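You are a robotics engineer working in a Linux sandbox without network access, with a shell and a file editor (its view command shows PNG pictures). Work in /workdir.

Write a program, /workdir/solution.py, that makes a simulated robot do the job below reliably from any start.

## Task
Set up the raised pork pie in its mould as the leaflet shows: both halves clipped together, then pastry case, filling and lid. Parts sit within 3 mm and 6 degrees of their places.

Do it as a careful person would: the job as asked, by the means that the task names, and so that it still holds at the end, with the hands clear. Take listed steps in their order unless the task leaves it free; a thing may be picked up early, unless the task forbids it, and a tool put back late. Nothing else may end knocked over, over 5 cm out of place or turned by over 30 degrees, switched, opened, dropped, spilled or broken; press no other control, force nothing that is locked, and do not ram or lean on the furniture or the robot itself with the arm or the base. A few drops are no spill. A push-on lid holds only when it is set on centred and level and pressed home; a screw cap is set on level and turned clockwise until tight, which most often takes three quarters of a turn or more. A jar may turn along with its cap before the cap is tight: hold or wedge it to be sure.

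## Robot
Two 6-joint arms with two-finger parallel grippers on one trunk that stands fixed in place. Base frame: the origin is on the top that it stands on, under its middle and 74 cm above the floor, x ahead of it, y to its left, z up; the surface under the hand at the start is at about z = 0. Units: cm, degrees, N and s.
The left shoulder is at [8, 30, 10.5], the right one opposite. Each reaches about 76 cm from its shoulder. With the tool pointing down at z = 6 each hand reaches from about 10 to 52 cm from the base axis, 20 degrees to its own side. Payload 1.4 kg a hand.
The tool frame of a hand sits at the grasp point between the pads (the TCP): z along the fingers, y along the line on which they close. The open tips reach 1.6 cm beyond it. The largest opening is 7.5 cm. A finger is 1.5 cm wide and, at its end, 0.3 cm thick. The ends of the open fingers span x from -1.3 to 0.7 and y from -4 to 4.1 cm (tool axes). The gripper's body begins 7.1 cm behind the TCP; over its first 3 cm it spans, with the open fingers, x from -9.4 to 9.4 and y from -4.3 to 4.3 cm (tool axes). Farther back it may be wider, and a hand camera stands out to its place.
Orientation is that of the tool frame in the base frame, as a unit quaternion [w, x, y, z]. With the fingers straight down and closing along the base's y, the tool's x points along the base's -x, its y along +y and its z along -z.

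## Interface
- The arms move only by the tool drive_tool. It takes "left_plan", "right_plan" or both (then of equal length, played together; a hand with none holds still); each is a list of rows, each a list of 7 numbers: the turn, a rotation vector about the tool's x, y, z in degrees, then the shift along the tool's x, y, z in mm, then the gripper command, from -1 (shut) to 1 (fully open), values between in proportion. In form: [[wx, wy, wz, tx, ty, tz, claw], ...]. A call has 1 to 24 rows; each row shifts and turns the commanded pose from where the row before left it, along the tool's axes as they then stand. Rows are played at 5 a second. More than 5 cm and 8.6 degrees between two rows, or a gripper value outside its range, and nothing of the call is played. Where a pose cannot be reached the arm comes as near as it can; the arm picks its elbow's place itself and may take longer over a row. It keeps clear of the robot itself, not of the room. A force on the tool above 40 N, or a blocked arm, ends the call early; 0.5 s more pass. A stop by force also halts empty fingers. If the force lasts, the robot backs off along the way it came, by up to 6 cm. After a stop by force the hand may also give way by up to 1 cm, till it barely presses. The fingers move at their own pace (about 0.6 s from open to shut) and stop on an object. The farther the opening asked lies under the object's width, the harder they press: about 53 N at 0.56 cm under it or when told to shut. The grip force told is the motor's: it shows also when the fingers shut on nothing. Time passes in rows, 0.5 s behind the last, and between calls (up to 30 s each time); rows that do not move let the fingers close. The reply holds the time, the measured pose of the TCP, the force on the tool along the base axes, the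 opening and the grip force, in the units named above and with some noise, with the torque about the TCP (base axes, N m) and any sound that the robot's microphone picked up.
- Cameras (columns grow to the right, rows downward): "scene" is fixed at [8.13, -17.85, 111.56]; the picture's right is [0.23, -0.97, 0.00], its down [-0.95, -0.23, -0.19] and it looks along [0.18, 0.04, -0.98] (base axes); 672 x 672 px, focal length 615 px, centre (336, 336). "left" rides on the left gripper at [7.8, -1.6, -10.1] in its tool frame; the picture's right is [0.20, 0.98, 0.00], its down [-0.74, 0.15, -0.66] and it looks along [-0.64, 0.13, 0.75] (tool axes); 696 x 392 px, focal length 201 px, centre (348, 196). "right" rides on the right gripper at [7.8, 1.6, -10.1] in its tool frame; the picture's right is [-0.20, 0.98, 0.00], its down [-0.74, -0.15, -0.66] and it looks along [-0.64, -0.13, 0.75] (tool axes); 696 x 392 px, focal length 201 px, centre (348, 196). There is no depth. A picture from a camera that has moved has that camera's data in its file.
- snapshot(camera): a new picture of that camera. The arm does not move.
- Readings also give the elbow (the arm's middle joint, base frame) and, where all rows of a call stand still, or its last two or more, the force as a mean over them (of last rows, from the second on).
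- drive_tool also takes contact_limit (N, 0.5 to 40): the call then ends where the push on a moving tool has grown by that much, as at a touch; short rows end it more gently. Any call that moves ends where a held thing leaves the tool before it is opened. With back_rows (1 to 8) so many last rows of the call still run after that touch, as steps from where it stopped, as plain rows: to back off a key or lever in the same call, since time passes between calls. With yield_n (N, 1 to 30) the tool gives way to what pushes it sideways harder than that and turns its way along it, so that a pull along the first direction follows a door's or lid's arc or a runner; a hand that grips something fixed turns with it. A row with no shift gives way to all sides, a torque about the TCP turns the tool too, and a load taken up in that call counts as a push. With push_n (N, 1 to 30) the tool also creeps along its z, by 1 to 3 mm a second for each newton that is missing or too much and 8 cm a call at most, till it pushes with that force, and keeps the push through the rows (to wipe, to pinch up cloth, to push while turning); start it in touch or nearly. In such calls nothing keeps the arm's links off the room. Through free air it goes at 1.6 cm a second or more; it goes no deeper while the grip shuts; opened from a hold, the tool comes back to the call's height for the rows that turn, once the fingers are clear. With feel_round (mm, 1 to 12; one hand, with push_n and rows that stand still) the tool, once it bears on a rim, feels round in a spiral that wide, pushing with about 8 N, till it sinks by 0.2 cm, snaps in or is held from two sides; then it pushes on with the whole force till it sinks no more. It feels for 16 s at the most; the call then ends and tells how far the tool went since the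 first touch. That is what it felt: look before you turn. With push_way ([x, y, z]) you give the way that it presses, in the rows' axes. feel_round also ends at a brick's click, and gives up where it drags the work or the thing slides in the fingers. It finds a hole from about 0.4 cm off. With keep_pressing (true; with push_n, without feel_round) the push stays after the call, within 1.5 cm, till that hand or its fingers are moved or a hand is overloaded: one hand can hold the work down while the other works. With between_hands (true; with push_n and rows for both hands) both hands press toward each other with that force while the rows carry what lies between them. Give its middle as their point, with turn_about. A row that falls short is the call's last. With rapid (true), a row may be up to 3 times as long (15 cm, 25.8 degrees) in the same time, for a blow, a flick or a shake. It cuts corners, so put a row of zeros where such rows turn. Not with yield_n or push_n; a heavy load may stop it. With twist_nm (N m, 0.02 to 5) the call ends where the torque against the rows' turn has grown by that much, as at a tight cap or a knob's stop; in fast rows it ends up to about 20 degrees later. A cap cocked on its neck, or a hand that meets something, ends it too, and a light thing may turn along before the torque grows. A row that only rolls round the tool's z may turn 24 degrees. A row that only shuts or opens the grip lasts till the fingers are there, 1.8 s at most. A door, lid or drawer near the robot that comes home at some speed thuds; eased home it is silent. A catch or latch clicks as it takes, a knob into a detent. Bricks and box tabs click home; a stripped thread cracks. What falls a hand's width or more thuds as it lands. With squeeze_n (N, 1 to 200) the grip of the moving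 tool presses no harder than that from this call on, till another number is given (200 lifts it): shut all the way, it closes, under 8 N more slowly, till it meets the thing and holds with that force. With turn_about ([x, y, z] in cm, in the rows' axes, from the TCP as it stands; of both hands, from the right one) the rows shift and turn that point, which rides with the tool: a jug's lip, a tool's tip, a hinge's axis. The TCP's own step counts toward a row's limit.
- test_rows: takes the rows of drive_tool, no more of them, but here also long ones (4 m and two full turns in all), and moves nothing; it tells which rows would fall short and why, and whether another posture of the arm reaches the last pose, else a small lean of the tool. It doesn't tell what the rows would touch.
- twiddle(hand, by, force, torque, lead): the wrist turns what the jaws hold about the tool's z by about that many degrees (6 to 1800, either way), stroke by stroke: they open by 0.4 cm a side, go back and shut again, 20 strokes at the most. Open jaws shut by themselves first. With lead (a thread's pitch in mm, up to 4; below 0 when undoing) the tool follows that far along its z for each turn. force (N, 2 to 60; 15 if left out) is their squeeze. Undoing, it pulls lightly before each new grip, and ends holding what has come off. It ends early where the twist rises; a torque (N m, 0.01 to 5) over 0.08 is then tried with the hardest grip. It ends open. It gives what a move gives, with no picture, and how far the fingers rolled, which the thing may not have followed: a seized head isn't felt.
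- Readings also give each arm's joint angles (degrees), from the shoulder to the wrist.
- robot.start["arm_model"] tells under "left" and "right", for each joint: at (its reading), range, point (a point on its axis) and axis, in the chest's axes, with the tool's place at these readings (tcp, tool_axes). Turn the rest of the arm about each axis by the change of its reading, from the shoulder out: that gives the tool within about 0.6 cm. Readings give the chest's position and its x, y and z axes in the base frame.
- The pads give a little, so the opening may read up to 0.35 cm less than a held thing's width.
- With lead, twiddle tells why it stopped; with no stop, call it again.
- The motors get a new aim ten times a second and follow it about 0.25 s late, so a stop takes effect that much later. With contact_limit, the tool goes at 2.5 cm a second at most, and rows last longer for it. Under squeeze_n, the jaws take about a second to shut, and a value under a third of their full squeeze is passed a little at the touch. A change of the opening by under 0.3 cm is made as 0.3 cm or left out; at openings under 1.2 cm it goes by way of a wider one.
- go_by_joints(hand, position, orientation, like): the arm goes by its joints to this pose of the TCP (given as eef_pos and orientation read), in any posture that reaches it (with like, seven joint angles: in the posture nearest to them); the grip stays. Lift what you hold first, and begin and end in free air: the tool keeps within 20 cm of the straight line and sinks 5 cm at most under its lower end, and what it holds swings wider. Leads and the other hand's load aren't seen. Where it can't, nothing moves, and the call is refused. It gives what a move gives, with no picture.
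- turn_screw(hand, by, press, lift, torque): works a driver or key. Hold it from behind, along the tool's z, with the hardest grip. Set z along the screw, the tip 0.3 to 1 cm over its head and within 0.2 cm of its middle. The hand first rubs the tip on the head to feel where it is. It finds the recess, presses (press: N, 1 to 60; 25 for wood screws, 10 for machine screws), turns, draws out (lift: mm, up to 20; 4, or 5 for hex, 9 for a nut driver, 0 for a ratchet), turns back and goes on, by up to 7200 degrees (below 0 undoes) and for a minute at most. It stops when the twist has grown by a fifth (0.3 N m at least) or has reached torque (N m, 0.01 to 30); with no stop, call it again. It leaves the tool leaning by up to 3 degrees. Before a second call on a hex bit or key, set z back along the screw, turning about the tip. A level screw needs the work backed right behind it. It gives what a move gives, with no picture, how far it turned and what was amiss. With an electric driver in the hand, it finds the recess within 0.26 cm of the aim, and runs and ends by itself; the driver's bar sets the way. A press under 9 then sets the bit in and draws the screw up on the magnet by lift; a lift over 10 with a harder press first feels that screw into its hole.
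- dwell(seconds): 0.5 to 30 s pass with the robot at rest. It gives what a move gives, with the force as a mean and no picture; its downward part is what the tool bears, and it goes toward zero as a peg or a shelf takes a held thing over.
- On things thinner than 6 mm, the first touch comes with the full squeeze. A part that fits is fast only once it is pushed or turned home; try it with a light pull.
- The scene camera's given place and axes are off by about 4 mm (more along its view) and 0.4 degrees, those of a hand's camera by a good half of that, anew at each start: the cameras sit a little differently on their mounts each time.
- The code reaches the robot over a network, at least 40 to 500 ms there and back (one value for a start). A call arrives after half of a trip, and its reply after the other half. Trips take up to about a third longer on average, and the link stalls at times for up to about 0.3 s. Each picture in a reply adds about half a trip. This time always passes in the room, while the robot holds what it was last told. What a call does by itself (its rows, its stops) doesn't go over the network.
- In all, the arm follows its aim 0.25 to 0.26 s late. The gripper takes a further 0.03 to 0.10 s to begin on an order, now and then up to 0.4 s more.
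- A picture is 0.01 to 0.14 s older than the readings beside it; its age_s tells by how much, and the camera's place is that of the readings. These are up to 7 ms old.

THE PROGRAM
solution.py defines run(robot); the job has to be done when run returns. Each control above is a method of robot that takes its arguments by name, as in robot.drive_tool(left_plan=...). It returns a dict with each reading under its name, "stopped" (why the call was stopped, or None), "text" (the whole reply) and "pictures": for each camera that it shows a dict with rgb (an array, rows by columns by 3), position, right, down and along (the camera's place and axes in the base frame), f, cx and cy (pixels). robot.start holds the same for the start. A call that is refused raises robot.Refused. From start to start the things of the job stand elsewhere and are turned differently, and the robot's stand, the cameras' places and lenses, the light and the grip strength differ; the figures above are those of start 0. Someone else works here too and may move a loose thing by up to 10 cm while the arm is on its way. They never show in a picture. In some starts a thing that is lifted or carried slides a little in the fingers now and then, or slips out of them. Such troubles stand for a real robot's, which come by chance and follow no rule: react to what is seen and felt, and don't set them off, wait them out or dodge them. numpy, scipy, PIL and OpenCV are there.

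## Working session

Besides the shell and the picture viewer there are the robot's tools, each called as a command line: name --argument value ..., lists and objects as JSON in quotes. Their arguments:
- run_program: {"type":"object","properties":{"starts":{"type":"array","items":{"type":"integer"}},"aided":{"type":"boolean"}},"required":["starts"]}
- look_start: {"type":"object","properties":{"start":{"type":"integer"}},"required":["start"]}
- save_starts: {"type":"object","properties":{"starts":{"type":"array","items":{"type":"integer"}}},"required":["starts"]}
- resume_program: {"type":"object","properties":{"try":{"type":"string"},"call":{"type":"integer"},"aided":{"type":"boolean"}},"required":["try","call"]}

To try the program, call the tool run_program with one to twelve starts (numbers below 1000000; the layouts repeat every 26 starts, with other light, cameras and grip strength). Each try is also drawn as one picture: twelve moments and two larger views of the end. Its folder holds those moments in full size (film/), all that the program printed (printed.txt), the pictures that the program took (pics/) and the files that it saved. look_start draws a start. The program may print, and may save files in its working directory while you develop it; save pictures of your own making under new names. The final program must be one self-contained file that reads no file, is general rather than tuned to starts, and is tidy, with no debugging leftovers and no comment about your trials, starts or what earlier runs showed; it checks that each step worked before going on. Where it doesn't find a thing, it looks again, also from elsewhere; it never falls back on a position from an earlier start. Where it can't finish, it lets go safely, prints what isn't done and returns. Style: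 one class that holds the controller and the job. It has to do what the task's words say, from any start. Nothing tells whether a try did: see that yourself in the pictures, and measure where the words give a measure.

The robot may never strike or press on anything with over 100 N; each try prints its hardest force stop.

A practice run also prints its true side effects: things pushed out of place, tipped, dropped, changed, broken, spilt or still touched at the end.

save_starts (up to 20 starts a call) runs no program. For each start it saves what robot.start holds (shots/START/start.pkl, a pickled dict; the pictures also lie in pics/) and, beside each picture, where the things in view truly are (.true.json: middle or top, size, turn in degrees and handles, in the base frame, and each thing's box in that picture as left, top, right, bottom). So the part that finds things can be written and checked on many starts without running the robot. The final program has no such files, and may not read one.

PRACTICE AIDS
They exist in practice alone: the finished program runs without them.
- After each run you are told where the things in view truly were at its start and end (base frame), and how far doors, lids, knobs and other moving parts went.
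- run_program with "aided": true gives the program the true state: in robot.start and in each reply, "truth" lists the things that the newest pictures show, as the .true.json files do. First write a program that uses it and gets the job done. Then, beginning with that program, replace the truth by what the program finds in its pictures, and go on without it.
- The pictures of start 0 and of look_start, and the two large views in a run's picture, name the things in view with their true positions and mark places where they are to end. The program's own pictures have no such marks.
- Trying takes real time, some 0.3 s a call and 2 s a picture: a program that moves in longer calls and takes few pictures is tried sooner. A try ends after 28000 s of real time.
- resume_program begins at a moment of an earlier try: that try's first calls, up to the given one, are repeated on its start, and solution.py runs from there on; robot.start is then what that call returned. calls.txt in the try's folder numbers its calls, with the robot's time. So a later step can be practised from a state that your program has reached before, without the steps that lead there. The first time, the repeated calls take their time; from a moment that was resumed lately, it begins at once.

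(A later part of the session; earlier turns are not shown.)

```bash
cd /workdir; cat src/c_vision.py
```

```text
# ---------------------------------------------------------------- pictures

def white_balance(rgb):
    """Gains that make the light, nearly colourless parts of a picture grey."""
    pixels = rgb[::4, ::4].reshape(-1, 3).astype(np.float32)
    bright = pixels.max(1)
    pale = pixels[(bright > 70) & (bright < 245) & (pixels.min(1) > 0.65 * bright)]
    gains = np.median(pale.mean(1, keepdims=True) / pale, axis=0) if len(pale) > 50 else np.ones(3)
    return gains.astype(np.float32)


def view_of(picture, gains):
    """A picture with its camera.

    `riders` (in the camera's frame) and `blockers` hide what is behind them; a `mask` does, too.
    """
    pose = frame(picture['position'])
    u, _, w = np.linalg.svd(np.array([picture['right'], picture['down'], picture['along']]).T)
    pose[:3, :3] = u @ w
    image = cv2.GaussianBlur(picture['rgb'].astype(np.float32) * gains, (0, 0), 0.6)
    return Record(pose=pose, focal=picture['f'], image=image, riders=[], blockers=[], mask=None,
                  centre=np.array([picture['cx'], picture['cy']]) - 0.5)


def pixels_of(view, points):
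    """Where points of the camera's frame lie in the picture."""
    return points[..., :2] / np.maximum(points[..., 2:], 0.5) * view.focal + view.centre


def sample(image, pixels):
    pixels = pixels.astype(np.float32)
    return cv2.remap(image, pixels[..., 0], pixels[..., 1], cv2.INTER_LINEAR,
                     borderMode=cv2.BORDER_REPLICATE)


def hidden_by(mesh, pose, points):
    """Which points lie behind the mesh; both are given in the camera's frame."""
    hidden = np.zeros(len(points), bool)
    near = norm(np.cross(unit(points), apply(pose, mesh.middle))) < mesh.radius
    if near.any():
        facing = mesh.normals @ inv(pose)[:3, 3] - mesh.levels > 1e-3
        triangles = apply(pose, mesh.corners)[mesh.faces[facing]]
        shares = np.linalg.inv(triangles.transpose(0, 2, 1)).reshape(-1, 3) @ points[near].T
        shares = shares.reshape(len(triangles), 3, near.sum())
        behind = shares.sum(1) > 1 + 0.12 / norm(points[near])
        hidden[near] = ((shares.min(1) > 0) & behind).any(0)
    return hidden


def in_sight(view, points, blockers):
    """Which points of the room show in the picture."""
    to_camera = inv(view.pose)
    points = apply(to_camera, points)
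    pixels = pixels_of(view, points)
    limits = np.array(view.image.shape[1::-1]) - 4
    shown = (points[:, 2] > 2) & (pixels > 3).all(1) & (pixels < limits).all(1)
    if view.mask is not None:
        shown[shown] = view.mask[tuple(pixels[shown].round().astype(int).T[::-1])] > 0
    for mesh, pose in view.riders + [(mesh, to_camera @ pose) for mesh, pose in blockers]:
        shown[shown] = ~hidden_by(mesh, pose, points[shown])
    return shown


def outline(view, mesh, pose, step=3.0):
    """Points, `step` pixels apart, and directions along the edges that face the camera."""
    eye = apply(inv(pose), view.pose[:3, 3])
    facing = (mesh.normals @ eye > mesh.levels)[mesh.sides]
    drawn = facing[:, 0] != facing[:, 1]
    if not mesh.rim_only:
        drawn |= mesh.sharp & facing.any(1)
    starts, ends = mesh.corners[mesh.edges[drawn]].transpose(1, 0, 2)
    lengths = norm(ends - starts) * view.focal / np.maximum(norm((starts + ends) / 2 - eye), 8)
    along = np.r_[0, np.cumsum(lengths)]
    marks = np.arange(step / 2, along[-1], step)
    edge = np.searchsorted(along, marks) - 1
    points = starts[edge] + ((marks - along[edge]) / lengths[edge])[:, None] * (ends - starts)[edge]
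    directions = unit(ends - starts)[edge]
    outward = mesh.normals[mesh.sides[drawn]].sum(1)[edge]
    directions[(np.cross(points - eye, directions) * outward).sum(1) < 0] *= -1
    unhidden = ~hidden_by(mesh, inv(view.pose) @ pose, apply(inv(view.pose) @ pose, points))
    return points[unhidden], directions[unhidden]


def edge_normals(view, pose, points, directions):
    """The outline's points in the camera's frame, and its outward normals in the picture."""
    pose = inv(view.pose) @ pose
    points = apply(pose, points)
    return points, unit(np.cross(points, directions @ pose[:3, :3].T)[:, :2])


def nearest_edges(view, pixels, normals, reach, cue):
    """How far along each normal the best edge lies, and how clear it is (0 to 1)."""
    steps = np.arange(-2 * reach - 3, 2 * reach + 3.01, 0.5)
    line = pixels[:, None] + steps[:, None] * normals[:, None]
    aside = normals[:, None, ::-1] * (1, -1)
    colours = sum(sample(view.image, line + side * aside) for side in (-1, 0, 1)) / 3
    slope = norm(colours[:, 2:] - colours[:, :-2])
    before, here, after = slope[:, 2:-4], slope[:, 3:-3], slope[:, 4:-2]
    clarity = here / (here + 8) * ((here >= before) & (here > after) & (here > 2.5))
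    if cue:
        clarity = clarity * cue(colours[:, :-8], colours[:, 8:])
    steps = steps[4:-4]
    best = np.arange(len(pixels)), (clarity * np.exp(-0.5 * (steps / reach) ** 2)).argmax(1)
    curve = np.minimum(before[best] - 2 * here[best] + after[best], -1e-3)
    between = np.clip(0.25 * (before[best] - after[best]) / curve, -0.25, 0.25)
    return steps[best[1]] + between, clarity[best]


def body(mesh, pose, doubt, pivot=None, start=None):
    """An unknown pose: `doubt` is its spread along and about the axes of the pivot frame."""
    if pivot is None:
        pivot = frame(apply(pose, mesh.middle))
    return Record(mesh=mesh, guess=pose, pose=pose if start is None else start, pivot=pivot,
                  weight=1 / np.square(doubt), support=0.0, shown=0.0, agreement=np.zeros(0),
                  rates=np.zeros((0, 6)))


def pixel_rates(view, mover, points, normals):
    """How far the points move along the normals for each cm and degree of the mover."""
    to_pivot = inv(mover.pivot) @ view.pose
    rates = np.c_[normals, -(normals * points[:, :2]).sum(1) / points[:, 2]]
    rates = rates * (view.focal / points[:, 2:]) @ to_pivot[:3, :3].T
    return np.c_[rates, np.radians(np.cross(apply(to_pivot, points), rates))]


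def fit(view, bodies, reaches, camera=None):
    """Moves the bodies, and the camera if it is given as one, till outlines and edges agree.

    Each body is left with its `support` by edges and the share of its outline that is `shown`.
    """
    movers = bodies + ([camera] if camera else [])
    weights = np.concatenate([mover.weight for mover in movers])
    for turn, reach in enumerate(reaches):
        if turn % 3 == 0:
            for one in bodies:
                points, directions = outline(view, one.mesh, one.pose)
                others = [(other.mesh, other.pose) for other in bodies if other is not one]
                shown = in_sight(view, apply(one.pose, points), view.blockers + others)
                one.outline = points[shown], directions[shown]
                one.shown, one.support = shown.sum() / max(len(shown), 1), 0.0
        seen, rates, offsets, clarities = [], [], [], []
        for index, one in enumerate(bodies):
            if len(one.outline[0]) < 4:
                continue
            points, normals = edge_normals(view, one.pose, *one.outline)
            offset, clarity = nearest_edges(view, pixels_of(view, points), normals, reach,
                                            one.mesh.cue)
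            rate = np.zeros((len(points), len(weights)))
            rate[:, 6 * index:6 * index + 6] = pixel_rates(view, one, points, normals)
            if camera:
                rate[:, -6:] = -pixel_rates(view, camera, points, normals)
            seen.append(one)
            rates.append(rate)
            offsets.append(offset)
            clarities.append(clarity)
        if not seen:
            return
        rate, offset, clarity = (np.concatenate(rows) for rows in (rates, offsets, clarities))
        strays = [inv(mover.pivot) @ mover.pose @ inv(mover.guess) @ mover.pivot for mover in movers]
        stray = np.concatenate([np.r_[pose[:3, 3], rotvec(pose)] for pose in strays])
        step = np.zeros(len(weights))
        for scale in (1, 0.6, 0.4):
            trust = clarity / (reach * (1 + ((offset - rate @ step) / (scale * reach)) ** 2)) ** 2
            step = np.linalg.solve((rate.T * trust) @ rate + np.diag(weights),
                                   (rate.T * trust) @ offset - weights * stray)
        for mover, move in zip(movers, step.reshape(-1, 6)):
            mover.pose = mover.pivot @ frame(move[:3], move[3:]) @ inv(mover.pivot) @ mover.pose
        if camera:
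            view.pose = camera.pose
        for one, rate, offset, clarity in zip(seen, rates, offsets, clarities):
            one.agreement = clarity * np.exp(-0.5 * ((offset - rate @ step) / 0.7) ** 2)
            one.support, one.rates = one.agreement.mean(), rate


def tint_share(view, kind, pose):
    """How much of what shows of a thing at this pose has its colour."""
    points = apply(pose, kind.mesh.middle + 0.92 * (kind.points[::7] - kind.mesh.middle))
    points = points[in_sight(view, points, view.blockers)]
    if not len(points):
        return 0.0
    pixels = pixels_of(view, apply(inv(view.pose), points))
    return float(kind.tint(sample(view.image, pixels[None])).mean())


def unexplained(view, known, board):
    """A mask of the picture without the known things, the board's border and other long lines."""
    mask = np.ones(view.image.shape[:2], np.float32)
    to_camera = inv(view.pose)
    for mesh, pose in view.riders + [(mesh, to_camera @ pose) for mesh, pose in known]:
        corners = apply(pose, mesh.corners)
        if corners[:, 2].min() > 1:
            hull = cv2.convexHull(pixels_of(view, corners).round().astype(np.int32))
            cv2.fillConvexPoly(mask, hull, 0)
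    border = apply(to_camera @ board, outline(view, BOARD_ROUGH, board, step=1.5)[0])
    for pixel in pixels_of(view, border[border[:, 2] > 1]).round().astype(int).tolist():
        cv2.circle(mask, pixel, 1, 0, -1)
    length = 17 * view.focal / min(norm((board - view.pose)[:3, 3]), 1.3 * view.pose[2, 3])
    lines = cv2.HoughLinesP(cv2.Canny(np.clip(view.image, 0, 255).astype(np.uint8), 25, 50), 1,
                            math.pi / 720, int(0.5 * length), None, length, 6)
    for x0, y0, x1, y1 in [] if lines is None else lines.reshape(-1, 4).tolist():
        cv2.line(mask, (x0, y0), (x1, y1), 0, 2)
    return cv2.erode(mask, np.ones((3, 3)))


def edge_maps(view, blur):
    """How clear the edges are in each of eight directions."""
    dx, dy = (cv2.Sobel(view.image, cv2.CV_32F, *order) / 8 for order in ((1, 0), (0, 1)))
    slopes = np.array([norm(dx * math.cos(angle) + dy * math.sin(angle))
                       for angle in np.arange(8) * math.pi / 8])
    strongest = slopes.max(0) + 1e-6
    clarity = ramp(slopes / strongest, 0.75, 0.97) * ramp(strongest, 2, 16) ** 0.7 * view.mask
    return np.array([cv2.GaussianBlur(layer, (0, 0), blur) for layer in clarity.astype(np.float32)])


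def likely_poses(view, kind, spots, spacing, at_rest, count):
    """The poses near the spots, standing or lying, that best explain edges and colours."""
    to_camera = inv(view.pose)
    scale = view.focal / norm(np.mean(spots, axis=0) - view.pose[:3, 3])
    edges = edge_maps(view, blur=max(1.0, 0.22 * scale))
    tint = kind.tint(view.image) * view.mask
    limits = np.array(tint.shape[::-1]) - 1

    def lookup(points, offsets):
        pixels = pixels_of(view, points + (offsets @ to_camera[:3, :3].T)[:, None])
        return tuple(np.clip(pixels.round().astype(int), 0, limits).transpose(2, 0, 1)[::-1])

    promise = (cv2.GaussianBlur(edges.sum(0), (0, 0), 2 * scale)
               * cv2.GaussianBlur(tint, (0, 0), 2 * scale))
    promise = promise[lookup(apply(to_camera, [(0, 0, 3)]), spots)][:, 0]
    edges -= 0.7 * edges.mean(0)
    grid = square_grid(spacing / 2, 0.4)
    inner = kind.points[::len(kind.points) // 25]
    found = []
    for spot, rest in itertools.product(spots[np.argsort(-promise)[:4 * count]], kind.rests):
        for yaw in range(0, 360 // len(kind.twins if rest[2, 2] > 0.5 else kind.flips), 10):
            flat = frame(spot, (0, 0, yaw)) @ rest @ frame(-kind.centre)
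            poses = [at_rest(kind, flat)]
            if spacing > 2 and not is_flat(poses[0]):
                poses.append(shift(z=BOARD_TOP - apply(flat, kind.mesh.corners)[:, 2].min()) @ flat)
            for pose in poses:
                points, normals = edge_normals(view, pose, *outline(view, kind.mesh, pose, 0.6 * scale))
                layers = np.round(np.arctan2(*normals.T[::-1]) * 8 / math.pi).astype(int) % 8
                scores = edges[(layers, *lookup(points, grid))].sum(1) / max(len(points), 1)
                scores *= 0.1 + tint[lookup(apply(to_camera @ pose, inner), grid)].mean(1)
                found.append((scores.max(), frame(grid[scores.argmax()]) @ pose))
    best = []
    for _, pose in sorted(found, key=lambda entry: -entry[0]):
        if all(gap > 1.5 or angle > 25 for gap, angle in (apart(pose, other) for other in best)):
            best.append(pose)
            if len(best) == count:
                break
    return best


def rated_fit(view, kind, guess, doubt, reach):
    """A guess refined by edges up to `reach` cm off, with a `rating` between 0 and 1."""
    scale = view.focal / norm(guess[:3, 3] - view.pose[:3, 3])
    found = body(kind.mesh, guess, doubt)
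    fit(view, [found], np.maximum(1, reach * scale * np.array([1, 0.7, 0.5, 0.3, 0.15, 0])))
    found.rating = (found.support * min(1, found.shown / 0.6)
                    * min(1, tint_share(view, kind, found.pose) / kind.tinted))
    return found
```

```bash
cd /workdir; cat src/d_see.py
```

```text
# ---------------------------------------------------------------- the job

PEGS = [shift(-13, -9.5, BOARD_TOP), shift(13, -9.5, BOARD_TOP)]  # on the board, as the clips stand
PLATE, BOSS, REST = 0.3, 0.4, 0.8  # heights of the base's plate, the boss on it and the lid's rest
LID_REST = shift(20, -0.5, BOARD_TOP + REST)
BOARD_POINTS = np.vstack([surface_points(solid(*pieces), spacing) for spacing, pieces in [
    (0.5, [block(x - 0.4, x + 0.4, -9.8, -9.2, 1.5, 3.5) for x in (-13, 13)]),
    (0.8, [[oval(3.6, 2.2, z, 12) + (20, -0.5, 0) for z in (1.5, 2.3)]]),
    (0.8, [block(-28, 28, y, y + 0.01, 1.49, 1.5) for y in (-14, 14)]),
    (0.8, [block(x, x + 0.01, -14, 14, 1.49, 1.5) for x in (-28, 28)])]])
POLE_POINTS, FOOT_POINTS, LINK_POINTS = (surface_points(cover, 2.0)
                                         for cover in (POLE, FOOT_COVER, LINK_COVER))
PLACES = {HALF.name: shift(z=PLATE), CLIP.name: shift(x=6.15, z=PLATE),  # on the base, or opposite
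          CASE.name: shift(z=PLATE + BOSS), FILLING.name: shift(z=PLATE + BOSS + 0.5),
          LID.name: shift(z=PLATE + BOSS + 5.6 - LID.mouth)}
RESTING = (0.6, 0.6, 0.03, 0.4, 0.4, 8)  # spreads of a pose: cm along and degrees about x, y, z
CLOSE = (0.3, 0.3, 0.04, 1, 1, 4)
LOOSE = (0.3, 0.3, 0.3, 4, 4, 4)
FLAT = (0.3, 0.3, 0.01, 0.05, 0.05, 3)
WIDE = (0.6, 0.6, 0.01, 0.05, 0.05, 5)
SNUG = (0.04, 0.04, 0.01, 0.05, 0.05, 0.5)
FIXED = np.full(6, 1e-3)
SURE, LIKELY = 0.3, 0.37  # ratings from which a thing counts as seen: where expected, and anywhere
NEAR, FAR, EXACT = (3, 2, 1.5, 1, 1, 1), (8, 6, 4, 3, 2, 1.5, 1, 1, 1), (1.5, 1, 1)  # edge searches, px


class Setback(Exception):
    """A step did not work; the job looks again and goes on from what it finds."""


class PieMaker:
    """Drives the two arms and does the job."""

    def __init__(self, robot):
        self.robot = robot
        self.gains = {camera: white_balance(picture['rgb'])
                      for camera, picture in robot.start['pictures'].items()}
        self.hands = [self.new_hand(side) for side in ('right', 'left')]
        self.board = None
        self.tried_grips = []  # on the part that is next
        self.mirages = []  # (kind, place) of what a closer look did not bear out
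        self.base = Record(kind=BASE, pose=None, placed=False)
        self.parts = [Record(kind=sort, pose=None, placed=False, tries=0, stood=None, fell=None)
                      for sort in (HALF, HALF, CLIP, CLIP, CASE, FILLING, LID)]

    def new_hand(self, side):
        """An arm's state. True joints = read + offset; read joints settle at aim + sag."""
        start = self.robot.start
        hand = Record(side=side, arm=arm_geometry(start, side), offset=np.zeros(6), sag=np.zeros(6),
                      usual_sag=np.zeros(6), opening=7.5, part=None, sunk=False, bumped=False, mounts=[],
                      last_look=np.full(6, np.inf))
        self.take_readings(hand, start)
        hand.aim = hand.read.copy()
        camera = view_of(start['pictures'][side], self.gains[side])
        hand.mount = hand.given_mount = inv(hand.pose) @ camera.pose
        return hand

    def other(self, hand):
        return self.hands[hand is self.hands[0]]

    def take_readings(self, hand, reply):
        pose = frame(reply[hand.side + '_eef_pos'])
        pose[:3, :3] = Rotation.from_quat(np.roll(reply[hand.side + '_orientation'], -1)).as_matrix()
        hand.read = joints_for(hand.arm, pose)
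        hand.pose = tool_at(hand.arm, hand.read + hand.offset)
        hand.width = reply[hand.side + '_gripper_width']
        hand.force = np.array(reply[hand.side + '_force'])

    # ------------------------------------------------------------ seeing

    def snapshot(self, camera):
        return view_of(self.robot.snapshot(camera=camera)['pictures'][camera], self.gains[camera])

    def ground(self, points):
        """Height of the table, the board, the lid's rest or the base under each point."""
        heights = BOARD_TOP * (np.abs(apply(inv(self.board), points)[..., :2]) < (28, 14)).all(-1)
        heights += REST * (norm(apply(inv(self.board @ LID_REST), points)[..., :2] / (3.6, 2.2)) < 1)
        if self.base.pose is not None:
            on_base = apply(inv(self.base.pose), points)[..., :2]
            heights += PLATE * (np.abs(on_base) < (8, 4.5)).all(-1)
            heights += BOSS * (norm(on_base / (4.3, 2.9)) < 1)
        return heights

    def standing(self, leave_out=()):
        """The parts that are known and not in a hand."""
        return [part for part in [self.base] + self.parts if part.pose is not None
                and not any(part is other for other in [*leave_out, *(h.part for h in self.hands)])]

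    def robot_covers(self, looking=None):
        """Rough shapes of the arms and the camera's pole, for what they hide."""
        covers = [(POLE, np.eye(4))]
        for hand in self.hands:
            covers += self.arm_covers(hand, hand.read + hand.offset)[:2 if hand is looking else None]
        return covers

    def arm_covers(self, hand, joints):
        upper, fore, _, tool = links_at(hand.arm, joints)
        return ([(FOOT_COVER, frame(hand.arm.foot)), (LINK_COVER, upper), (LINK_COVER, fore)]
                + [(mesh, tool @ at) for mesh, at in self.hand_covers(hand)])

    @staticmethod
    def hand_covers(hand):
        return [(HAND_COVER, np.eye(4))] + [(cover, shift(y=side * (hand.width / 2 - 0.05)))
                                            for side, cover in FINGER_COVERS.items()]

    def focus(self, view, parts):
        """Lets all but these parts count as hiding what is behind them."""
        view.blockers = view.covers + [(part.kind.mesh, part.pose) for part in self.standing(parts)]
        view.mask = None

    def find_board(self, view):
        """The red board's pose from a picture, or None."""
        red = cv2.morphologyEx((is_red(view.image) > 0.9).astype(np.uint8), cv2.MORPH_OPEN,
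                               np.ones((7, 7)))
        count, labels, stats, _ = cv2.connectedComponentsWithStats(red)
        if count < 2:
            return None
        areas = stats[1:, cv2.CC_STAT_AREA]
        rows, columns = np.nonzero(np.isin(labels, 1 + np.flatnonzero(areas > 0.06 * areas.max())))
        rays = np.c_[(np.c_[columns, rows] - view.centre) / view.focal, np.ones(len(rows))]
        rays = rays @ view.pose[:3, :3].T
        points = view.pose[:3, 3] + rays * (BOARD_TOP - view.pose[2, 3]) / rays[:, 2:]
        centre, size, angle = cv2.minAreaRect(points[:, :2].astype(np.float32))
        angle = (angle + 90 * (size[0] < size[1])) % 180 - 180
        guesses = [frame((*centre, 0), (0, 0, angle + turn)) @ shift(x=x, y=y) for turn in (0, -4, 4)
                   for x in (0, max(size) / 2 - 28, 28 - max(size) / 2)
                   for y in (0, min(size) / 2 - 14, 14 - min(size) / 2)]
        bodies = [body(BOARD_ROUGH, guess, (3, 3, 1, 0.3, 0.3, 5)) for guess in guesses]
        for one in bodies:
            fit(view, [one], (8, 6, 4, 3, 2, 1.5))
        best = max(bodies, key=lambda one: one.support)
        return levelled(best.pose, 0) if best.support > 0.25 else None

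    def register(self, view, unsure):
        """Corrects the camera's pose by the board; gives the board's fit."""
        self.focus(view, [self.base] if self.base.pose is not None else [])
        reaches = np.maximum(2.5, unsure * np.array([16, 12, 9, 6, 4, 3]))
        fit(view, [body(BOARD_ROUGH, self.board, FIXED)], reaches, view.camera)
        board = body(BOARD, self.board, FIXED)
        fit(view, [board], (2, 1.5, 1), view.camera)
        return board

    def pin_down(self, view):
        """The board's long edges leave the camera free along them; the mould pins it down."""
        marks = [self.base] + [part for part in self.parts if part.placed]
        self.focus(view, marks)
        found, tries = view.pose, []
        for along in np.arange(-3, 3.1, 0.6):
            view.pose = view.camera.pose = frame(along * self.board[:3, 0]) @ found
            bodies = [body(part.kind.mesh, part.pose, SNUG) for part in marks]
            bodies.append(body(BOARD, self.board, FIXED))
            fit(view, bodies, (4, 2.5, 1.5, 1), view.camera)
            merit = sum((one.agreement - 0.25).sum() for one in bodies)
            tries.append((merit - 3 * apart(found, view.pose)[0] ** 2, view.pose))
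        view.pose = view.camera.pose = max(tries, key=lambda entry: entry[0])[1]

    def follow(self, view, parts, doubt, searches):
        """Fits parts along with the board and the camera, by the best of some edge searches."""
        self.focus(view, parts)
        start, tries = view.pose, []
        for reaches in searches:
            view.pose = view.camera.pose = start
            bodies = [body(part.kind.mesh, part.pose, doubt) for part in parts]
            bodies.append(body(BOARD, self.board, FIXED))
            fit(view, bodies, reaches, view.camera)
            tries.append((sum(one.support for one in bodies), view.pose, bodies))
        _, view.pose, bodies = max(tries, key=lambda entry: entry[0])
        view.camera.pose = view.pose
        for part, found in zip(parts, bodies):
            part.support, part.shown = found.support, found.shown
            if found.support > 0.25 and found.shown > 0.12:
                self.relocate(part, found.pose)

    def relocate(self, part, pose):
        """Notes a new pose of a thing. What is in place goes with the base."""
        if part is self.base and part.pose is not None:
            for other in self.parts:
                if other.placed:
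                    other.pose = pose @ inv(part.pose) @ other.pose
        part.pose = pose

    def scene_view(self, anew=False):
        view = self.snapshot('scene')
        view.blockers = view.covers = self.robot_covers()
        if anew:
            board = self.find_board(view)
            if board is None:
                raise Setback('the board is not in sight')
            self.board = board
        view.camera = body(BOARD, view.pose, (0.7, 0.7, 0.7, 0.5, 0.5, 0.5), view.pose)
        self.register(view, 0.4)
        return view

    def at_rest(self, sort, pose):
        """Where a thing that is let down at this pose comes to rest."""
        if sort is BASE:
            return levelled(pose, BOARD_TOP)
        for turn in range(5):
            if is_flat(pose):
                pose = laid_flat(pose, apply(pose, sort.centre))
            points = apply(pose, sort.points)
            ground = self.ground(points)
            lifts = ground - points[:, 2]
            pose = shift(z=lifts.max()) @ pose
            if turn == 4 or (is_flat(pose) and np.ptp(ground) == 0):
                break
            centre = apply(pose, sort.centre)
            planes = ConvexHull(np.c_[points[:, :2] - centre[:2], lifts][lifts > lifts.max() - 2],
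                                qhull_options='QJ').equations
            planes = planes[planes[:, 2] > 0.8]
            normal = planes[np.argmin(-planes[:, 3] / planes[:, 2]), :3] if len(planes) else UP
            if normal[2] > 0.9999:
                break
            pose = swung(pose, centre, UP, normal)
        return pose @ sort.flips[-1] if pose[2, 2] < -0.5 else pose

    def resting_fit(self, view, sort, guesses):
        """The best fit of a resting thing near one of the guesses, also tipped over the edge."""
        poses = []
        for guess in guesses:
            centre = apply(guess, sort.centre)
            flat = laid_flat(guess, centre)
            place = apply(inv(self.board), centre)[:2]
            outward = self.board[:3, :2] @ (np.sign(place) * (np.abs(place) > (26.5, 12.5)))
            for start in (flat, guess, frame(outward) @ flat, frame(-outward) @ flat):
                pose = self.at_rest(sort, start)
                if all(np.dot(apart(pose, other), (2, 0.25)) > 1 for other in poses):
                    poses.append(pose)
        fits = sorted((rated_fit(view, sort, pose, RESTING, 0.7) for pose in poses),
                      key=lambda found: -found.rating)
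        poses = [self.at_rest(sort, found.pose) for found in fits[:3]]
        return max((rated_fit(view, sort, pose, FLAT if is_flat(pose) else CLOSE, 0.35)
                    for pose in poses), key=lambda found: found.rating)

    def search(self, view, part, centre, radius):
        """Looks for a part all round a point; gives its best fit, or None."""
        spots = apply(self.board, [(3.625 * x, 3.75 * y, 0) for x in range(-14, 15)
                                   for y in range(-8, 5)])
        spots = spots[(spots[:, 0] > 8) & (np.abs(spots - centre)[:, :2] < radius + 2).all(1)]
        spots[:, 2] = self.ground(spots)
        self.focus(view, [part])
        spots = spots[in_sight(view, spots + (0, 0, 3), view.covers)]
        if not len(spots):
            return None
        view.mask, best = unexplained(view, view.blockers, self.board), None
        for spacing in (3.6, 1.2):
            guesses = likely_poses(view, part.kind, spots, spacing, self.at_rest,
                                   8 if radius > 8 else 4)
            guesses = [pose for pose in guesses if not self.is_mirage(part.kind, pose)]
            if not guesses:
                break
            found = self.resting_fit(view, part.kind, guesses)
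            best = found if not best or found.rating > best.rating else best
            if best.rating > 0.55:
                break
            spots = np.vstack([apply(pose, part.kind.centre) + square_grid(1.2, 1.2)
                               for pose in guesses[:3 if radius > 8 else 1]])
            spots[:, 2] = self.ground(spots)
        return best

    def is_mirage(self, sort, pose):
        return any(other is sort and norm(apply(pose, sort.centre) - place) < 2.5
                   for other, place in self.mirages)

    def first_guess(self, part):
        """Where the board has a place for a part, else None."""
        if part.kind is CLIP:
            return self.board @ PEGS[part is self.parts[3]]
        if part.kind is LID:
            return self.board @ LID_REST
        return self.board @ shift(z=BOARD_TOP) if part.kind is BASE else None

    def take_stock(self, view):
        """Checks everything in a picture, and searches for what is missing."""
        loose = [part for part in [self.base] + self.parts[::-1] if not part.placed]
        for part in loose:
            guess = part.pose if part.pose is not None else self.first_guess(part)
            if guess is None:
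                continue
            self.focus(view, [part])
            found = rated_fit(view, part.kind, guess, RESTING, 0.4)
            if found.rating >= SURE:
                if part.pose is None or apart(part.pose, found.pose)[0] > 0.8:
                    self.relocate(part, found.pose)
            elif found.shown > 0.7:
                part.pose = None
        for part in loose:
            if part.pose is None:
                found = self.search(view, part, self.board[:3, 3], 44)
                if found and found.rating >= LIKELY:
                    part.pose = found.pose
        for part in self.parts:
            if part.placed and part.kind is not FILLING:
                self.check_stay(view, part)

    def check_stay(self, view, part):
        """Takes a placed part to be loose again if it shows better somewhere else."""
        self.focus(view, [part])
        here = rated_fit(view, part.kind, part.pose, FLAT, 0.2)
        stray = self.search(view, part, part.pose[:3, 3], 14) if here.support < 0.55 else None
        if (stray and stray.rating > max(0.4, 1.2 * here.support)
                and norm(apply(stray.pose - part.pose, part.kind.centre)) > 1):
            print(f'The {part.kind.name} has left its place.')
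            part.pose, part.placed = stray.pose, False

    def look(self, hand, *stages):
        """Takes a picture from a hand, and updates the hand and what it holds.

        Each stage, given as (parts, doubt, searches), then updates the poses of those parts.
        """
        view = self.snapshot(hand.side)
        view.pose = hand.pose @ hand.mount
        view.covers = self.robot_covers(looking=hand)
        if hand.part is None and hand.width > 5 and len(hand.mounts) < 5:
            self.calibrate_mount(hand, view)
        view.riders = [(mesh, inv(hand.mount) @ at) for mesh, at in self.hand_covers(hand)]
        if hand.part:
            self.check_hold(hand, view)
            view.riders.append((hand.mesh, inv(hand.mount) @ hand.hold))
        unsure = 0.25 + 0.75 * ramp(np.abs(hand.read - hand.last_look).max(), 3, 40)
        view.camera = body(BOARD, view.pose, unsure * np.array([1, 1, 1, 3.5, 3.5, 3.5]),
                           hand.pose @ shift(z=-13))
        if self.register(view, unsure).support > SURE:
            hand.last_look = hand.read
        if unsure > 0.5 and self.base.pose is not None and norm((hand.pose - self.base.pose)[:2, 3]) < 11:
            self.pin_down(view)
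        for parts, doubt, searches in stages:
            if parts:
                self.follow(view, parts, doubt, searches)
        self.locate(hand, view.pose @ inv(hand.mount))
        return view

    @staticmethod
    def locate(hand, pose):
        """Notes where the tool truly is."""
        hand.pose, hand.offset = pose, joints_for(hand.arm, pose) - hand.read

    def watch_mould(self, hand, anew=False):
        """Looks from a hand at the base, and at the halves and the case if they are on it."""
        self.look(hand, ([self.base], WIDE, [NEAR, FAR]) if anew else ([self.base], FLAT, [NEAR]),
                  (self.placed(HALF) + self.placed(CASE), SNUG, [EXACT]))

    @staticmethod
    def on_its_own(part):
        """The stage of a look that follows one loose part."""
        return [part], FLAT if is_flat(part.pose) else CLOSE, [NEAR, FAR]

    def calibrate_mount(self, hand, view):
        """Finds where the camera sits on the hand from the outlines of the open fingers."""
        view.pose = hand.given_mount
        fingers = [body(FINGERS[side], shift(y=side * hand.width / 2), FIXED)
                   for side in (1, -1)]
        view.blockers = [(HAND_COVER, shift(z=1.9))]
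        fit(view, fingers, (4, 3, 2, 1.5, 1, 1),
            body(BOARD, view.pose, (0.15, 0.1, 0.3, 0.1, 0.1, 0.1), view.pose))
        if min(finger.support for finger in fingers) > 0.4:
            hand.mounts.append(view.pose[:3, 3])
            hand.mount = hand.given_mount.copy()
            hand.mount[:3, 3] = np.median(hand.mounts, axis=0)
        view.pose = hand.pose @ hand.mount

    def check_hold(self, hand, view):
        """Measures how the part sits in the fingers, where it may have twisted or slid down."""
        sort, pads = hand.part.kind, hand.pose @ shift(x=-0.5, z=0.8)
        view.blockers = [(part.kind.mesh, part.pose) for part in self.standing()]

        def attempt(origin, drop=0.0, swing=0.0, twist=(0, 0, 0)):
            slide = frame(-drop * self.way_out(hand.pose)) @ pads @ spin(y=swing) @ inv(pads)
            held = body(hand.mesh, slide @ origin.guess, sort.play, pads,
                        start=pads @ spin(*twist) @ inv(pads) @ slide @ origin.pose)
            fit(view, [held], (2.5, 1.5, 1, 1))
            held.slip = origin.slip + abs(drop) + abs(swing) / 4
            strain = rotvec(inv(pads) @ held.pose @ inv(held.guess) @ pads) / sort.play[3:]
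            telling = 0.15 + ramp(np.abs(held.rates[:, 2]), 1, 6)
            held.merit = (telling @ (held.agreement - 0.2) * (0.93 if held.slip else 1)
                          - 0.8 * held.slip - 0.3 * strain @ strain)
            return held

        def best(origin, changes):
            return max([origin] + [attempt(origin, **change) for change in changes],
                       key=lambda held: held.merit)

        drops = [dict(drop=drop) for drop in (-0.3, 0.25, -0.6, 0.5, 0.75, 1, 1.25, 1.5, 1.8)]
        twists = [dict(twist=sign * turn) for turn in np.diag(sort.play[3:]) for sign in (1.3, -1.3)]
        held = attempt(Record(guess=hand.pose @ hand.grasp, pose=hand.pose @ hand.hold, slip=0))
        held = best(held, twists if hand.sunk else twists + drops)
        if (hand.bumped or held.slip) and sort is not FILLING:
            held = best(held, [dict(swing=swing, drop=drop) for swing in (-12, -8, -4, 4, 8, 12)
                               for drop in (0, -0.3)])
        held = best(held, twists if hand.sunk else twists + drops[:2])
        hand.support = held.support
        if held.support > 0.2:
            hand.hold, hand.grasp = inv(hand.pose) @ held.pose, inv(hand.pose) @ held.guess

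    def inspect(self, hand, part):
        """Finds a part in a close picture, also if it has been moved."""
        view = self.look(hand)
        self.focus(view, [part])
        found = self.resting_fit(view, part.kind, [part.pose])
        for radius, enough in ((0, 0.6), (3, 0.5), (12, 0.4)):
            if found.rating < enough:
                other = (self.search(view, part, part.pose[:3, 3], radius) if radius else
                         rated_fit(view, part.kind, part.pose, LOOSE, 0.6))
                if other and other.rating > 1.15 * found.rating:
                    found = other
        if found.rating < SURE:
            self.give_up_on(part, 'is not where it was')
        self.relocate(part, found.pose)
        self.follow(view, *self.on_its_own(part))
        self.locate(hand, view.pose @ inv(hand.mount))
        return found

    def give_up_on(self, part, reason):
        """Drops what was taken for a part, so that the next search looks elsewhere first."""
        self.mirages.append((part.kind, apply(part.pose, part.kind.centre)))
        part.pose = None
        raise Setback(f'the {part.kind.name} {reason}')
```

```bash
cd /workdir; cat src/e_move.py src/f_plan.py
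```

```text
    # ------------------------------------------------------------ moving

    def play(self, hand, aims, **options):
        """Drives a hand through joint aims, a row for each."""
        aims, claw = np.clip(aims, JOINT_LOW + 1, JOINT_HIGH - 1), hand.opening / 3.75 - 1
        poses = [tool_at(hand.arm, aim) for aim in [hand.aim, *aims]]
        steps = [inv(before) @ after for before, after in zip(poses, poses[1:])]
        rows = [[*rotvec(step).tolist(), *(10 * step[:3, 3]).tolist(), claw] for step in steps]
        for first in range(0, len(rows), 24):
            try:
                reply = self.robot.drive_tool(**{hand.side + '_plan': rows[first:first + 24]},
                                              **options)
            except self.robot.Refused as refusal:
                raise Setback(f'a move was refused: {refusal}') from None
            hand.aim = aims[min(first + 24, len(aims)) - 1]
            for each in self.hands:
                self.take_readings(each, reply)
            if reply['stopped']:
                hand.aim = hand.read - hand.sag
                raise Setback(f'a move was stopped: {reply["stopped"]}')

    def arrive(self, hand, aims, target, way, free):
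        """Plays aims that bring joints to a target; in free air, notes how far off they stop."""
        steps, last = [], hand.aim
        for aim in aims + [aims[-1], aims[-1], aims[-1] - 0.5 * way * FRICTION]:
            distance, angle = apart(tool_at(hand.arm, last), tool_at(hand.arm, aim))
            steps += list(np.linspace(last, aim, 2 + int(max(distance / 4.4, angle / 7.6)))[1:])
            last = aim
        self.play(hand, steps)
        if free:
            sag = hand.sag + 0.7 * (np.abs(way) > 0.95) * (hand.read - target)
            hand.sag = np.clip(sag, hand.usual_sag - 0.7, hand.usual_sag + 0.7)

    def glide(self, hand, *goals, pace=2.5, free=True):
        """Moves the tool through poses at about `pace` cm a row, leading each joint's friction."""
        aims, start = [], hand.pose
        for goal in goals:
            turn = joints_for(hand.arm, goal) - joints_for(hand.arm, start)
            distance, angle = apart(start, goal)
            shares = eased(max(distance, max(angle, *np.abs(turn)) / 1.9), pace,
                           1.15 if pace < 1.5 else 1.6)
            way = np.tanh(turn / 0.4)
            for pose in poses_between(hand.arm, start, goal, shares):
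                target = joints_for(hand.arm, pose) - hand.offset
                aims.append(target - hand.sag + way * FRICTION)
            start = goal
        self.arrive(hand, aims, target, way, free)

    @staticmethod
    def key_points(hand, pose):
        """Where it matters with the tool at this pose: the held part's foot, or the fingertips."""
        if not hand.part:
            return apply(pose, [(1.5, 0, 1), (-2.5, 0, 1), (0, 2, 1), (0, -2, 1), (0, 0, -5)])
        long, wide, _ = hand.part.kind.mesh.size / 2
        points = [(long, 0, 0), (-long, 0, 0), (0, wide, 0), (0, -wide, 0), (0, 0, 6)]
        return apply(pose @ hand.hold, hand.part.kind.mesh.middle * (1, 1, 0) + points)

    def misses(self, hand, pose, goal, tolerance):
        """Errors of the key points, in tolerances; these are given as (level, height)."""
        errors = self.key_points(hand, goal) - self.key_points(hand, pose)
        return errors * np.outer((1, 1, 1, 1, 0.3), 1 / np.array(tolerance)[[0, 0, 1]])

    def joint_effects(self, hand, pose, tolerance=(1, 1)):
        """What a degree of each joint does to the key points, in tolerances."""
        joints = joints_for(hand.arm, pose)
        return 10 * np.stack([self.misses(hand, pose, tool_at(hand.arm, joints + 0.1 * one), tolerance)
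                              for one in np.eye(6)], axis=-1)

    def best_turn(self, hand, goal, tolerance, choices):
        """The turn of the first choice of joints that comes close to the goal, else of the last."""
        misses = self.misses(hand, hand.pose, goal, tolerance).ravel()
        effects = self.joint_effects(hand, hand.pose, tolerance).reshape(-1, 6)
        for joints in map(list, choices):
            turn = np.zeros(6)
            turn[joints] = np.linalg.lstsq(effects[:, joints], misses, rcond=None)[0]
            if norm((misses - effects @ turn).reshape(-1, 3)).max() < 0.6:
                break
        return turn

    def nudge(self, hand, turn, away=UP, free=True):
        """Turns some joints a little. Each comes in from the side that lies `away` from harm."""
        clearing = away @ self.joint_effects(hand, hand.pose)[:4].mean(0)
        way = np.where(clearing > 0.03, -1, 1) * (np.abs(turn) > 0.08)
        back = np.minimum(turn * way, 0) - RUN_UP - FRICTION
        start = np.where((way != 0) & (turn * way < RUN_UP), hand.read + way * back - hand.sag, hand.aim)
        end = np.where(way != 0, hand.read + turn + way * FRICTION - hand.sag, hand.aim)
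        aims = [*np.linspace(hand.aim, start, 3)[1:],
                *np.linspace(start, end, 3 + int(np.abs(end - start).max() / 0.6))]
        self.arrive(hand, aims, hand.read + turn, way, free)

    def settle(self, hand, goal, tolerance, away=UP):
        """Brings the tool to a near pose by the readings, with as few joints as will do."""
        choices = sorted((joints for size in range(1, 7)
                          for joints in itertools.combinations(range(6), size)),
                         key=lambda joints: sum((3, 2, 2.5, 1, 1, 0.5)[i] for i in joints))
        for _ in range(3):
            if norm(self.misses(hand, hand.pose, goal, tolerance)).max() < 1:
                return
            self.nudge(hand, self.best_turn(hand, goal, tolerance, choices), away)

    def short_of(self, hand, goal, step, joints):
        """The pose from which these joints alone shift the key points by `step` to the goal."""
        turn = np.zeros(6)
        effects = self.joint_effects(hand, goal)[:4].mean(0)
        turn[joints] = np.linalg.lstsq(effects[:, joints], step, rcond=0.1)[0]
        return tool_at(hand.arm, joints_for(hand.arm, goal) - turn)

    def dip(self, hand, depth):
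        """Lowers the tool by the shoulder alone, which keeps it from straying sideways."""
        turn = self.best_turn(hand, shift(z=-depth) @ hand.pose, (1, 0.02), [SHOULDER])
        self.nudge(hand, turn, free=False)

    def set_fingers(self, hand, opening, rows=2, **options):
        hand.opening = min(opening, 7.5)
        self.play(hand, [hand.aim] * rows, **options)

    # ------------------------------------------------------------ keeping clear

    def obstacles(self, hand, leave_out=()):
        """Points on everything that this hand has to keep clear of."""
        clouds = [apply(part.pose, part.kind.points) for part in self.standing(leave_out)]
        clouds += [apply(self.board, BOARD_POINTS), POLE_POINTS]
        other = self.other(hand)
        *links, tool = links_at(other.arm, other.read + other.offset)
        clouds += [apply(link, LINK_POINTS) for link in links[:2]] + [other.arm.foot + FOOT_POINTS]
        clouds.append(apply(tool @ shift(x=-1, z=-26), LINK_POINTS * (1.8, 1, 1)))
        return np.vstack(clouds)

    def clearance(self, hand, tool, opening, obstacles):
        """The least gap between the hand and the obstacles, the top and the leaflet behind."""
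        low, high = hand_boxes(opening)
        corners = apply(tool, np.vstack([np.where(pick, low, high)
                                         for pick in itertools.product((0, 1), repeat=3)]))
        along, behind, height = apply(inv(self.board), corners).T
        to_leaflet = (17.2 + 0.36 * height - behind)[np.abs(along) < 28].min(initial=3)
        elbow = links_at(hand.arm, joints_for(hand.arm, tool))[1][:3, 3]
        return min(box_gap(low, high, apply(inv(tool), obstacles)), to_leaflet,
                   (height - self.ground(corners)).min(), norm(elbow[:2]) - 9,
                   -1 if meets_itself(hand.arm, tool) else 3)

    def load_clearance(self, mesh, pose, obstacles):
        """The least gap between a carried part and the obstacles or the top."""
        corners = apply(pose, mesh.corners)
        low, high = mesh.corners.min(0, keepdims=True), mesh.corners.max(0, keepdims=True)
        return min(box_gap(low, high, apply(inv(pose), obstacles)),
                   (corners[:, 2] - self.ground(corners)).min())

    def travel(self, hand, goal):
        """Goes to a pose over the lowest way that is clear."""
        obstacles, arm = self.obstacles(hand), hand.arm

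        def raised(pose, height, radius=None):
            pose = shift(z=max(0, height - pose[2, 3])) @ pose
            away = unit((pose[:3, 3] - arm.foot)[:2])
            if radius:
                pose[:2, 3] = arm.foot[:2] + radius * away
            for _ in range(8):
                if meets_itself(arm, pose):
                    pose[:2, 3] += away
            return within_reach(arm, pose)

        def is_clear(pose):
            return (slack(arm, pose) >= 0
                    and self.clearance(hand, pose, max(hand.width, hand.opening), obstacles) > 1.2
                    and (not hand.part or self.load_clearance(
                        hand.part.kind.mesh, pose @ hand.hold, obstacles) > 1.2))

        lowest = min(hand.pose[2, 3], goal[2, 3]) if hand.part else 12.5
        for height, radius in itertools.product(np.arange(lowest, 26, 1.5), (None, 27)):
            way = [raised(hand.pose, height), raised(goal, height)]
            if radius:
                way[1:1] = raised(hand.pose, height, radius), raised(goal, height, radius)
            if all(is_clear(pose) for start, end in zip(way, way[1:]) for pose in poses_between(
                    arm, start, end, np.linspace(0, 1, 3 + int(np.dot(apart(start, end), (0.5, 0.12)))))):
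                way = [hand.pose, *way, goal]
                stops = [end for start, end in zip(way, way[1:]) if sum(apart(start, end)) > 0.1]
                if stops:
                    self.sweep(hand, stops)
                return
        raise Setback('there is no clear way')

    def sweep(self, hand, stops):
        """Makes a long move, over which the tool tends to stay as far from its reading as it was."""
        def error():
            return (hand.pose - tool_at(hand.arm, hand.read))[:3, 3]

        before = error()
        self.glide(hand, *stops, pace=2 if hand.part else 3.5)
        self.locate(hand, frame((before - error()) * (0.5, 0.5, 0.8)) @ hand.pose)
        hand.usual_sag = hand.sag

    @staticmethod
    def beside_foot(hand, bearing):
        """A pose high over the top, swung outward from straight ahead by the bearing."""
        turn = (0, 0, bearing * np.sign(hand.arm.foot[1]))
        return frame(hand.arm.foot, turn) @ shift(x=27, z=6) @ POINTING_DOWN

    def choose_berth(self, hand, view):
        """Finds where a parked arm hides least of the top from the scene camera."""
        spots = apply(self.board, [(x, y, 2) for x in range(-36, 37, 3) for y in range(-21, 22, 3)])

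        def merit(bearing):
            covers = self.arm_covers(hand, joints_for(hand.arm, self.beside_foot(hand, bearing)))
            return in_sight(view, spots, covers).sum() - 0.01 * bearing

        hand.berth = self.beside_foot(hand, max((100, 115, 130), key=merit))

    def park(self, hand):
        if apart(hand.pose, hand.berth)[0] > 5:
            self.travel(hand, hand.berth)

    # ------------------------------------------------------------ planning

    def placed(self, sort):
        return [part for part in self.parts if part.kind is sort and part.placed]

    def middle_of(self, poses):
        """The mean place and heading of things that lie in line with the base, at its foot."""
        poses = [inv(self.base.pose) @ pose for pose in poses]
        turn = np.mean([(heading(pose) + 90) % 180 - 90 for pose in poses])
        return self.base.pose @ frame(np.mean(poses, axis=0)[:3, 3] * (1, 1, 0), (0, 0, turn))

    def seats(self, part):
        """The poses at which a part goes in, given how the parts before it stand."""
        sort = part.kind
        guides = self.placed(HALF) if sort in (CLIP, CASE) else [self.base] + (
            self.placed(HALF) * 2 if sort is HALF else self.placed(CASE))
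        middle = self.middle_of([guide.pose for guide in guides])
        seats = [middle @ spin(z=turn) @ PLACES[sort.name] for turn in (0, 180)]
        return [seat for seat in seats
                if all(apart(seat, other.pose)[1] > 90 for other in self.placed(sort))]

    def place_near(self, sort, pose):
        """The leaflet's place for a thing that is near it."""
        return min((self.base.pose @ spin(z=turn) @ PLACES[sort.name] for turn in (0, 180)),
                   key=lambda place: apart(place, pose)[1])

    def misfit(self, part):
        """How far a part's middle is from its place, and how far it is turned."""
        middle = frame(part.kind.mesh.middle)
        return apart(self.place_near(part.kind, part.pose) @ middle, part.pose @ middle)

    @staticmethod
    def strain(hand, poses, margin):
        """A cost for working near the joints' limits; infinite within the margin of one."""
        least = math.inf
        for pose in poses:
            least = min(least, slack(hand.arm, pose))
            if least < margin:
                return math.inf
        return 25 / (least + 1)

    def seat_strain(self, hand, sort, hold, seat, margin=5):
        heights = (sort.mouth + 0.8, sort.drop)
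        return self.strain(hand, (shift(z=up) @ seat @ inv(hold) for up in heights), margin)

    @staticmethod
    def way_out(tool):
        """The steepest way up along the faces of the fingers."""
        return unit(UP - tool[2, 1] * tool[:3, 1])

    def backed_off(self, tool, distance):
        return frame(distance * self.way_out(tool)) @ tool

    @staticmethod
    def drawn_back(tool):
        """A tool that lies on its side, drawn level off what it has held."""
        return frame(-4 * unit(tool[:3, 2] * (1, 1, 0))) @ tool

    def takes(self, pose, grips, margin=5, rolls=(0, -7, 7, -14, 14)):
        """The reachable ways to take hold of a part at this pose, the best first."""
        takes = []
        for hand, grip in itertools.product(self.hands, grips):
            for roll in rolls:
                on_part = grip.pose @ frame((0, 0, 1), (roll, 0, 0)) @ shift(z=-1)
                tool = pose @ on_part
                cost = self.strain(hand, (tool, self.backed_off(tool, 2.5)), margin)
                if cost < math.inf:
                    cost += grip.cost + (roll / 3) ** 2 + sum(grip is one for one in self.tried_grips)
                    takes.append(Record(hand=hand, grip=grip, on_part=on_part, cost=cost))
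                    break
        return sorted(takes, key=lambda take: take.cost)

    def has_room(self, hand, tool, opening, obstacles, gap=0.3):
        return all(self.clearance(hand, self.backed_off(tool, up), opening, obstacles) > gap
                   for up in (0, 2.5))

    def ways_to_seat(self, part, pose, margin=5, **choice):
        """The takes from which the part can go straight to a seat, the best first."""
        sort, seats, ways = part.kind, self.seats(part), []
        for take in self.takes(pose, sort.grips, margin, **choice):
            for seat in seats:
                hold = inv(take.grip.pose)
                cost = take.cost + self.seat_strain(take.hand, sort, hold, seat, margin)
                if cost < math.inf:
                    ways.append(Record(**{**vars(take), 'cost': cost, 'seat': seat}))
        return sorted(ways, key=lambda way: way.cost)

    def free_spots(self, part, obstacles):
        """Places on the board where the part can stand for a while, the roomiest first."""
        spots = apply(self.board, [(x, y, BOARD_TOP) for x in range(-24, 25, 3)
                                   for y in range(-12, 13, 3)])
        upright = obstacles[(obstacles[:, 2] > BOARD_TOP + 0.2) & (obstacles[:, 2] < 12), :2]
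        room = np.array([norm(upright - spot[:2]).min() for spot in spots])
        return [spots[i] for i in np.argsort(-room) if room[i] > part.kind.mesh.size[1] / 2 + 1.5]

    def stopovers(self, part, hand, grip, hold):
        """Poses to stand a held part at, each with the pose to let it go at."""
        sort, obstacles = part.kind, self.obstacles(hand, [part])
        upright = obstacles[obstacles[:, 2] > BOARD_TOP + 0.2]
        low, high = sort.mesh.corners.min(0, keepdims=True), sort.mesh.corners.max(0, keepdims=True)
        by_its_ends = abs(hold[1, 2]) > 0.8
        lean = -math.copysign(sort.topple, hold[2, 1]) if by_its_ends else 0
        extra, gap = (0.7, 0.1) if by_its_ends else (2, 0.4)
        for spot, yaw in itertools.product(self.free_spots(part, obstacles), range(0, 360, 20)):
            rest = frame(spot, (0, 0, yaw)) @ frame(sort.mesh.middle * (-1, -1, 0))
            release = rest @ spin(x=lean)
            release[2, 3] += spot[2] + 0.2 * by_its_ends - apply(release, sort.mesh.corners)[:, 2].min()
            tool = release @ inv(hold)
            leaving = shift(z=2) @ (self.drawn_back(tool) if by_its_ends else tool)
            if (self.strain(hand, (tool, shift(z=2) @ tool), 7) < math.inf
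                    and slack(hand.arm, leaving) > 2
                    and self.on_level_ground(sort, rest, 0.8 if sort is HALF else 1.8)
                    and box_gap(low, high, apply(inv(rest), upright)) > 1.5
                    and self.has_room(hand, tool, grip.width + extra, obstacles, gap)):
                yield rest, release

    def on_level_ground(self, sort, pose, margin):
        spokes = sort.mesh.corners - sort.mesh.middle
        points = sort.mesh.corners + margin * unit(spokes * (1, 1, 0))
        return np.ptp(self.ground(apply(pose, points))) == 0

    def is_roomy(self, take, pose, obstacles):
        return self.has_room(take.hand, pose @ take.on_part, take.grip.opening,
                             obstacles[take.hand.side])

    def straight_way(self, part, pose, obstacles, **choice):
        """The best take from which a part at this pose can go straight to a seat, or None."""
        sort = part.kind
        for way in self.ways_to_seat(part, pose, **choice):
            tool = shift(z=sort.drop) @ way.seat @ way.grip.pose
            if self.is_roomy(way, pose, obstacles) and self.clearance(
                    way.hand, tool, way.grip.width + 0.8, obstacles[way.hand.side]) > 0.05:
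                return way
        return None

    def good_stopover(self, part, hand, grip, hold):
        """A pose to let the held part go at, from which it can be taken to its seat; or None."""
        obstacles = {each.side: self.obstacles(each, [part]) for each in self.hands}
        for rest, release in self.stopovers(part, hand, grip, hold):
            if self.straight_way(part, rest, obstacles, margin=8, rolls=(0,)):
                return release
        return None

    def tell_ends_apart(self, part):
        """Takes a lying part to have fallen away from where it stood, or else off the board."""
        centre = apply(part.pose, part.kind.centre)
        if part.fell is None and part.stood is not None:
            part.fell = unit(centre - part.stood)
        elif part.fell is None:
            place = apply(inv(self.board), centre)[:2]
            axis = np.argmax(np.abs(place) - (28, 14))
            part.fell = self.board[:3, axis] * np.sign(place[axis])
        poses = [part.pose @ twin @ flip for twin in part.kind.twins for flip in part.kind.flips]
        part.pose = max(poses, key=lambda pose: pose[:3, 2] @ part.fell + 2 * pose[2, 1])
        part.fell = part.pose[:3, 2]

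    def stands_plainly(self, part):
        """Whether it is sure how a part stands. The filling's outline tells little of its tilt."""
        return part.kind is not FILLING or (is_flat(part.pose)
                                            and self.on_level_ground(FILLING, part.pose, 0.8))

    def choose_take(self, part):
        """How to take a part: for its seat if that can be, else for a stopover; or None."""
        sort = part.kind
        obstacles = {hand.side: self.obstacles(hand, [part]) for hand in self.hands}
        if tilt(part.pose) > 55:
            self.tell_ends_apart(part)
            grips = sort.lying_grips
        else:
            way = self.stands_plainly(part) and self.straight_way(part, part.pose, obstacles)
            if way:
                return way
            grips = sort.grips + sort.spare_grips
        for take in self.takes(part.pose, grips):
            if self.is_roomy(take, part.pose, obstacles) and self.good_stopover(
                    part, take.hand, take.grip, inv(take.grip.pose)) is not None:
                take.seat = None
                return take
        return None

    def lookout(self, part, take):
        """The hand to look at a part with, and its pose: over the take, if there is one."""
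        if take:
            hand, pose = take.hand, self.backed_off(part.pose @ take.on_part, 6)
        else:
            centre = apply(part.pose, part.kind.centre)
            hand = min(self.hands, key=lambda hand: norm(centre - hand.arm.foot))
            x, y, _ = centre - hand.arm.foot
            pose = (frame(hand.arm.foot, (0, 0, math.degrees(math.atan2(y, x))))
                    @ shift(x=np.clip(math.hypot(x, y), 20, 52), z=2) @ POINTING_DOWN)
        return hand, within_reach(hand.arm, pose)
```

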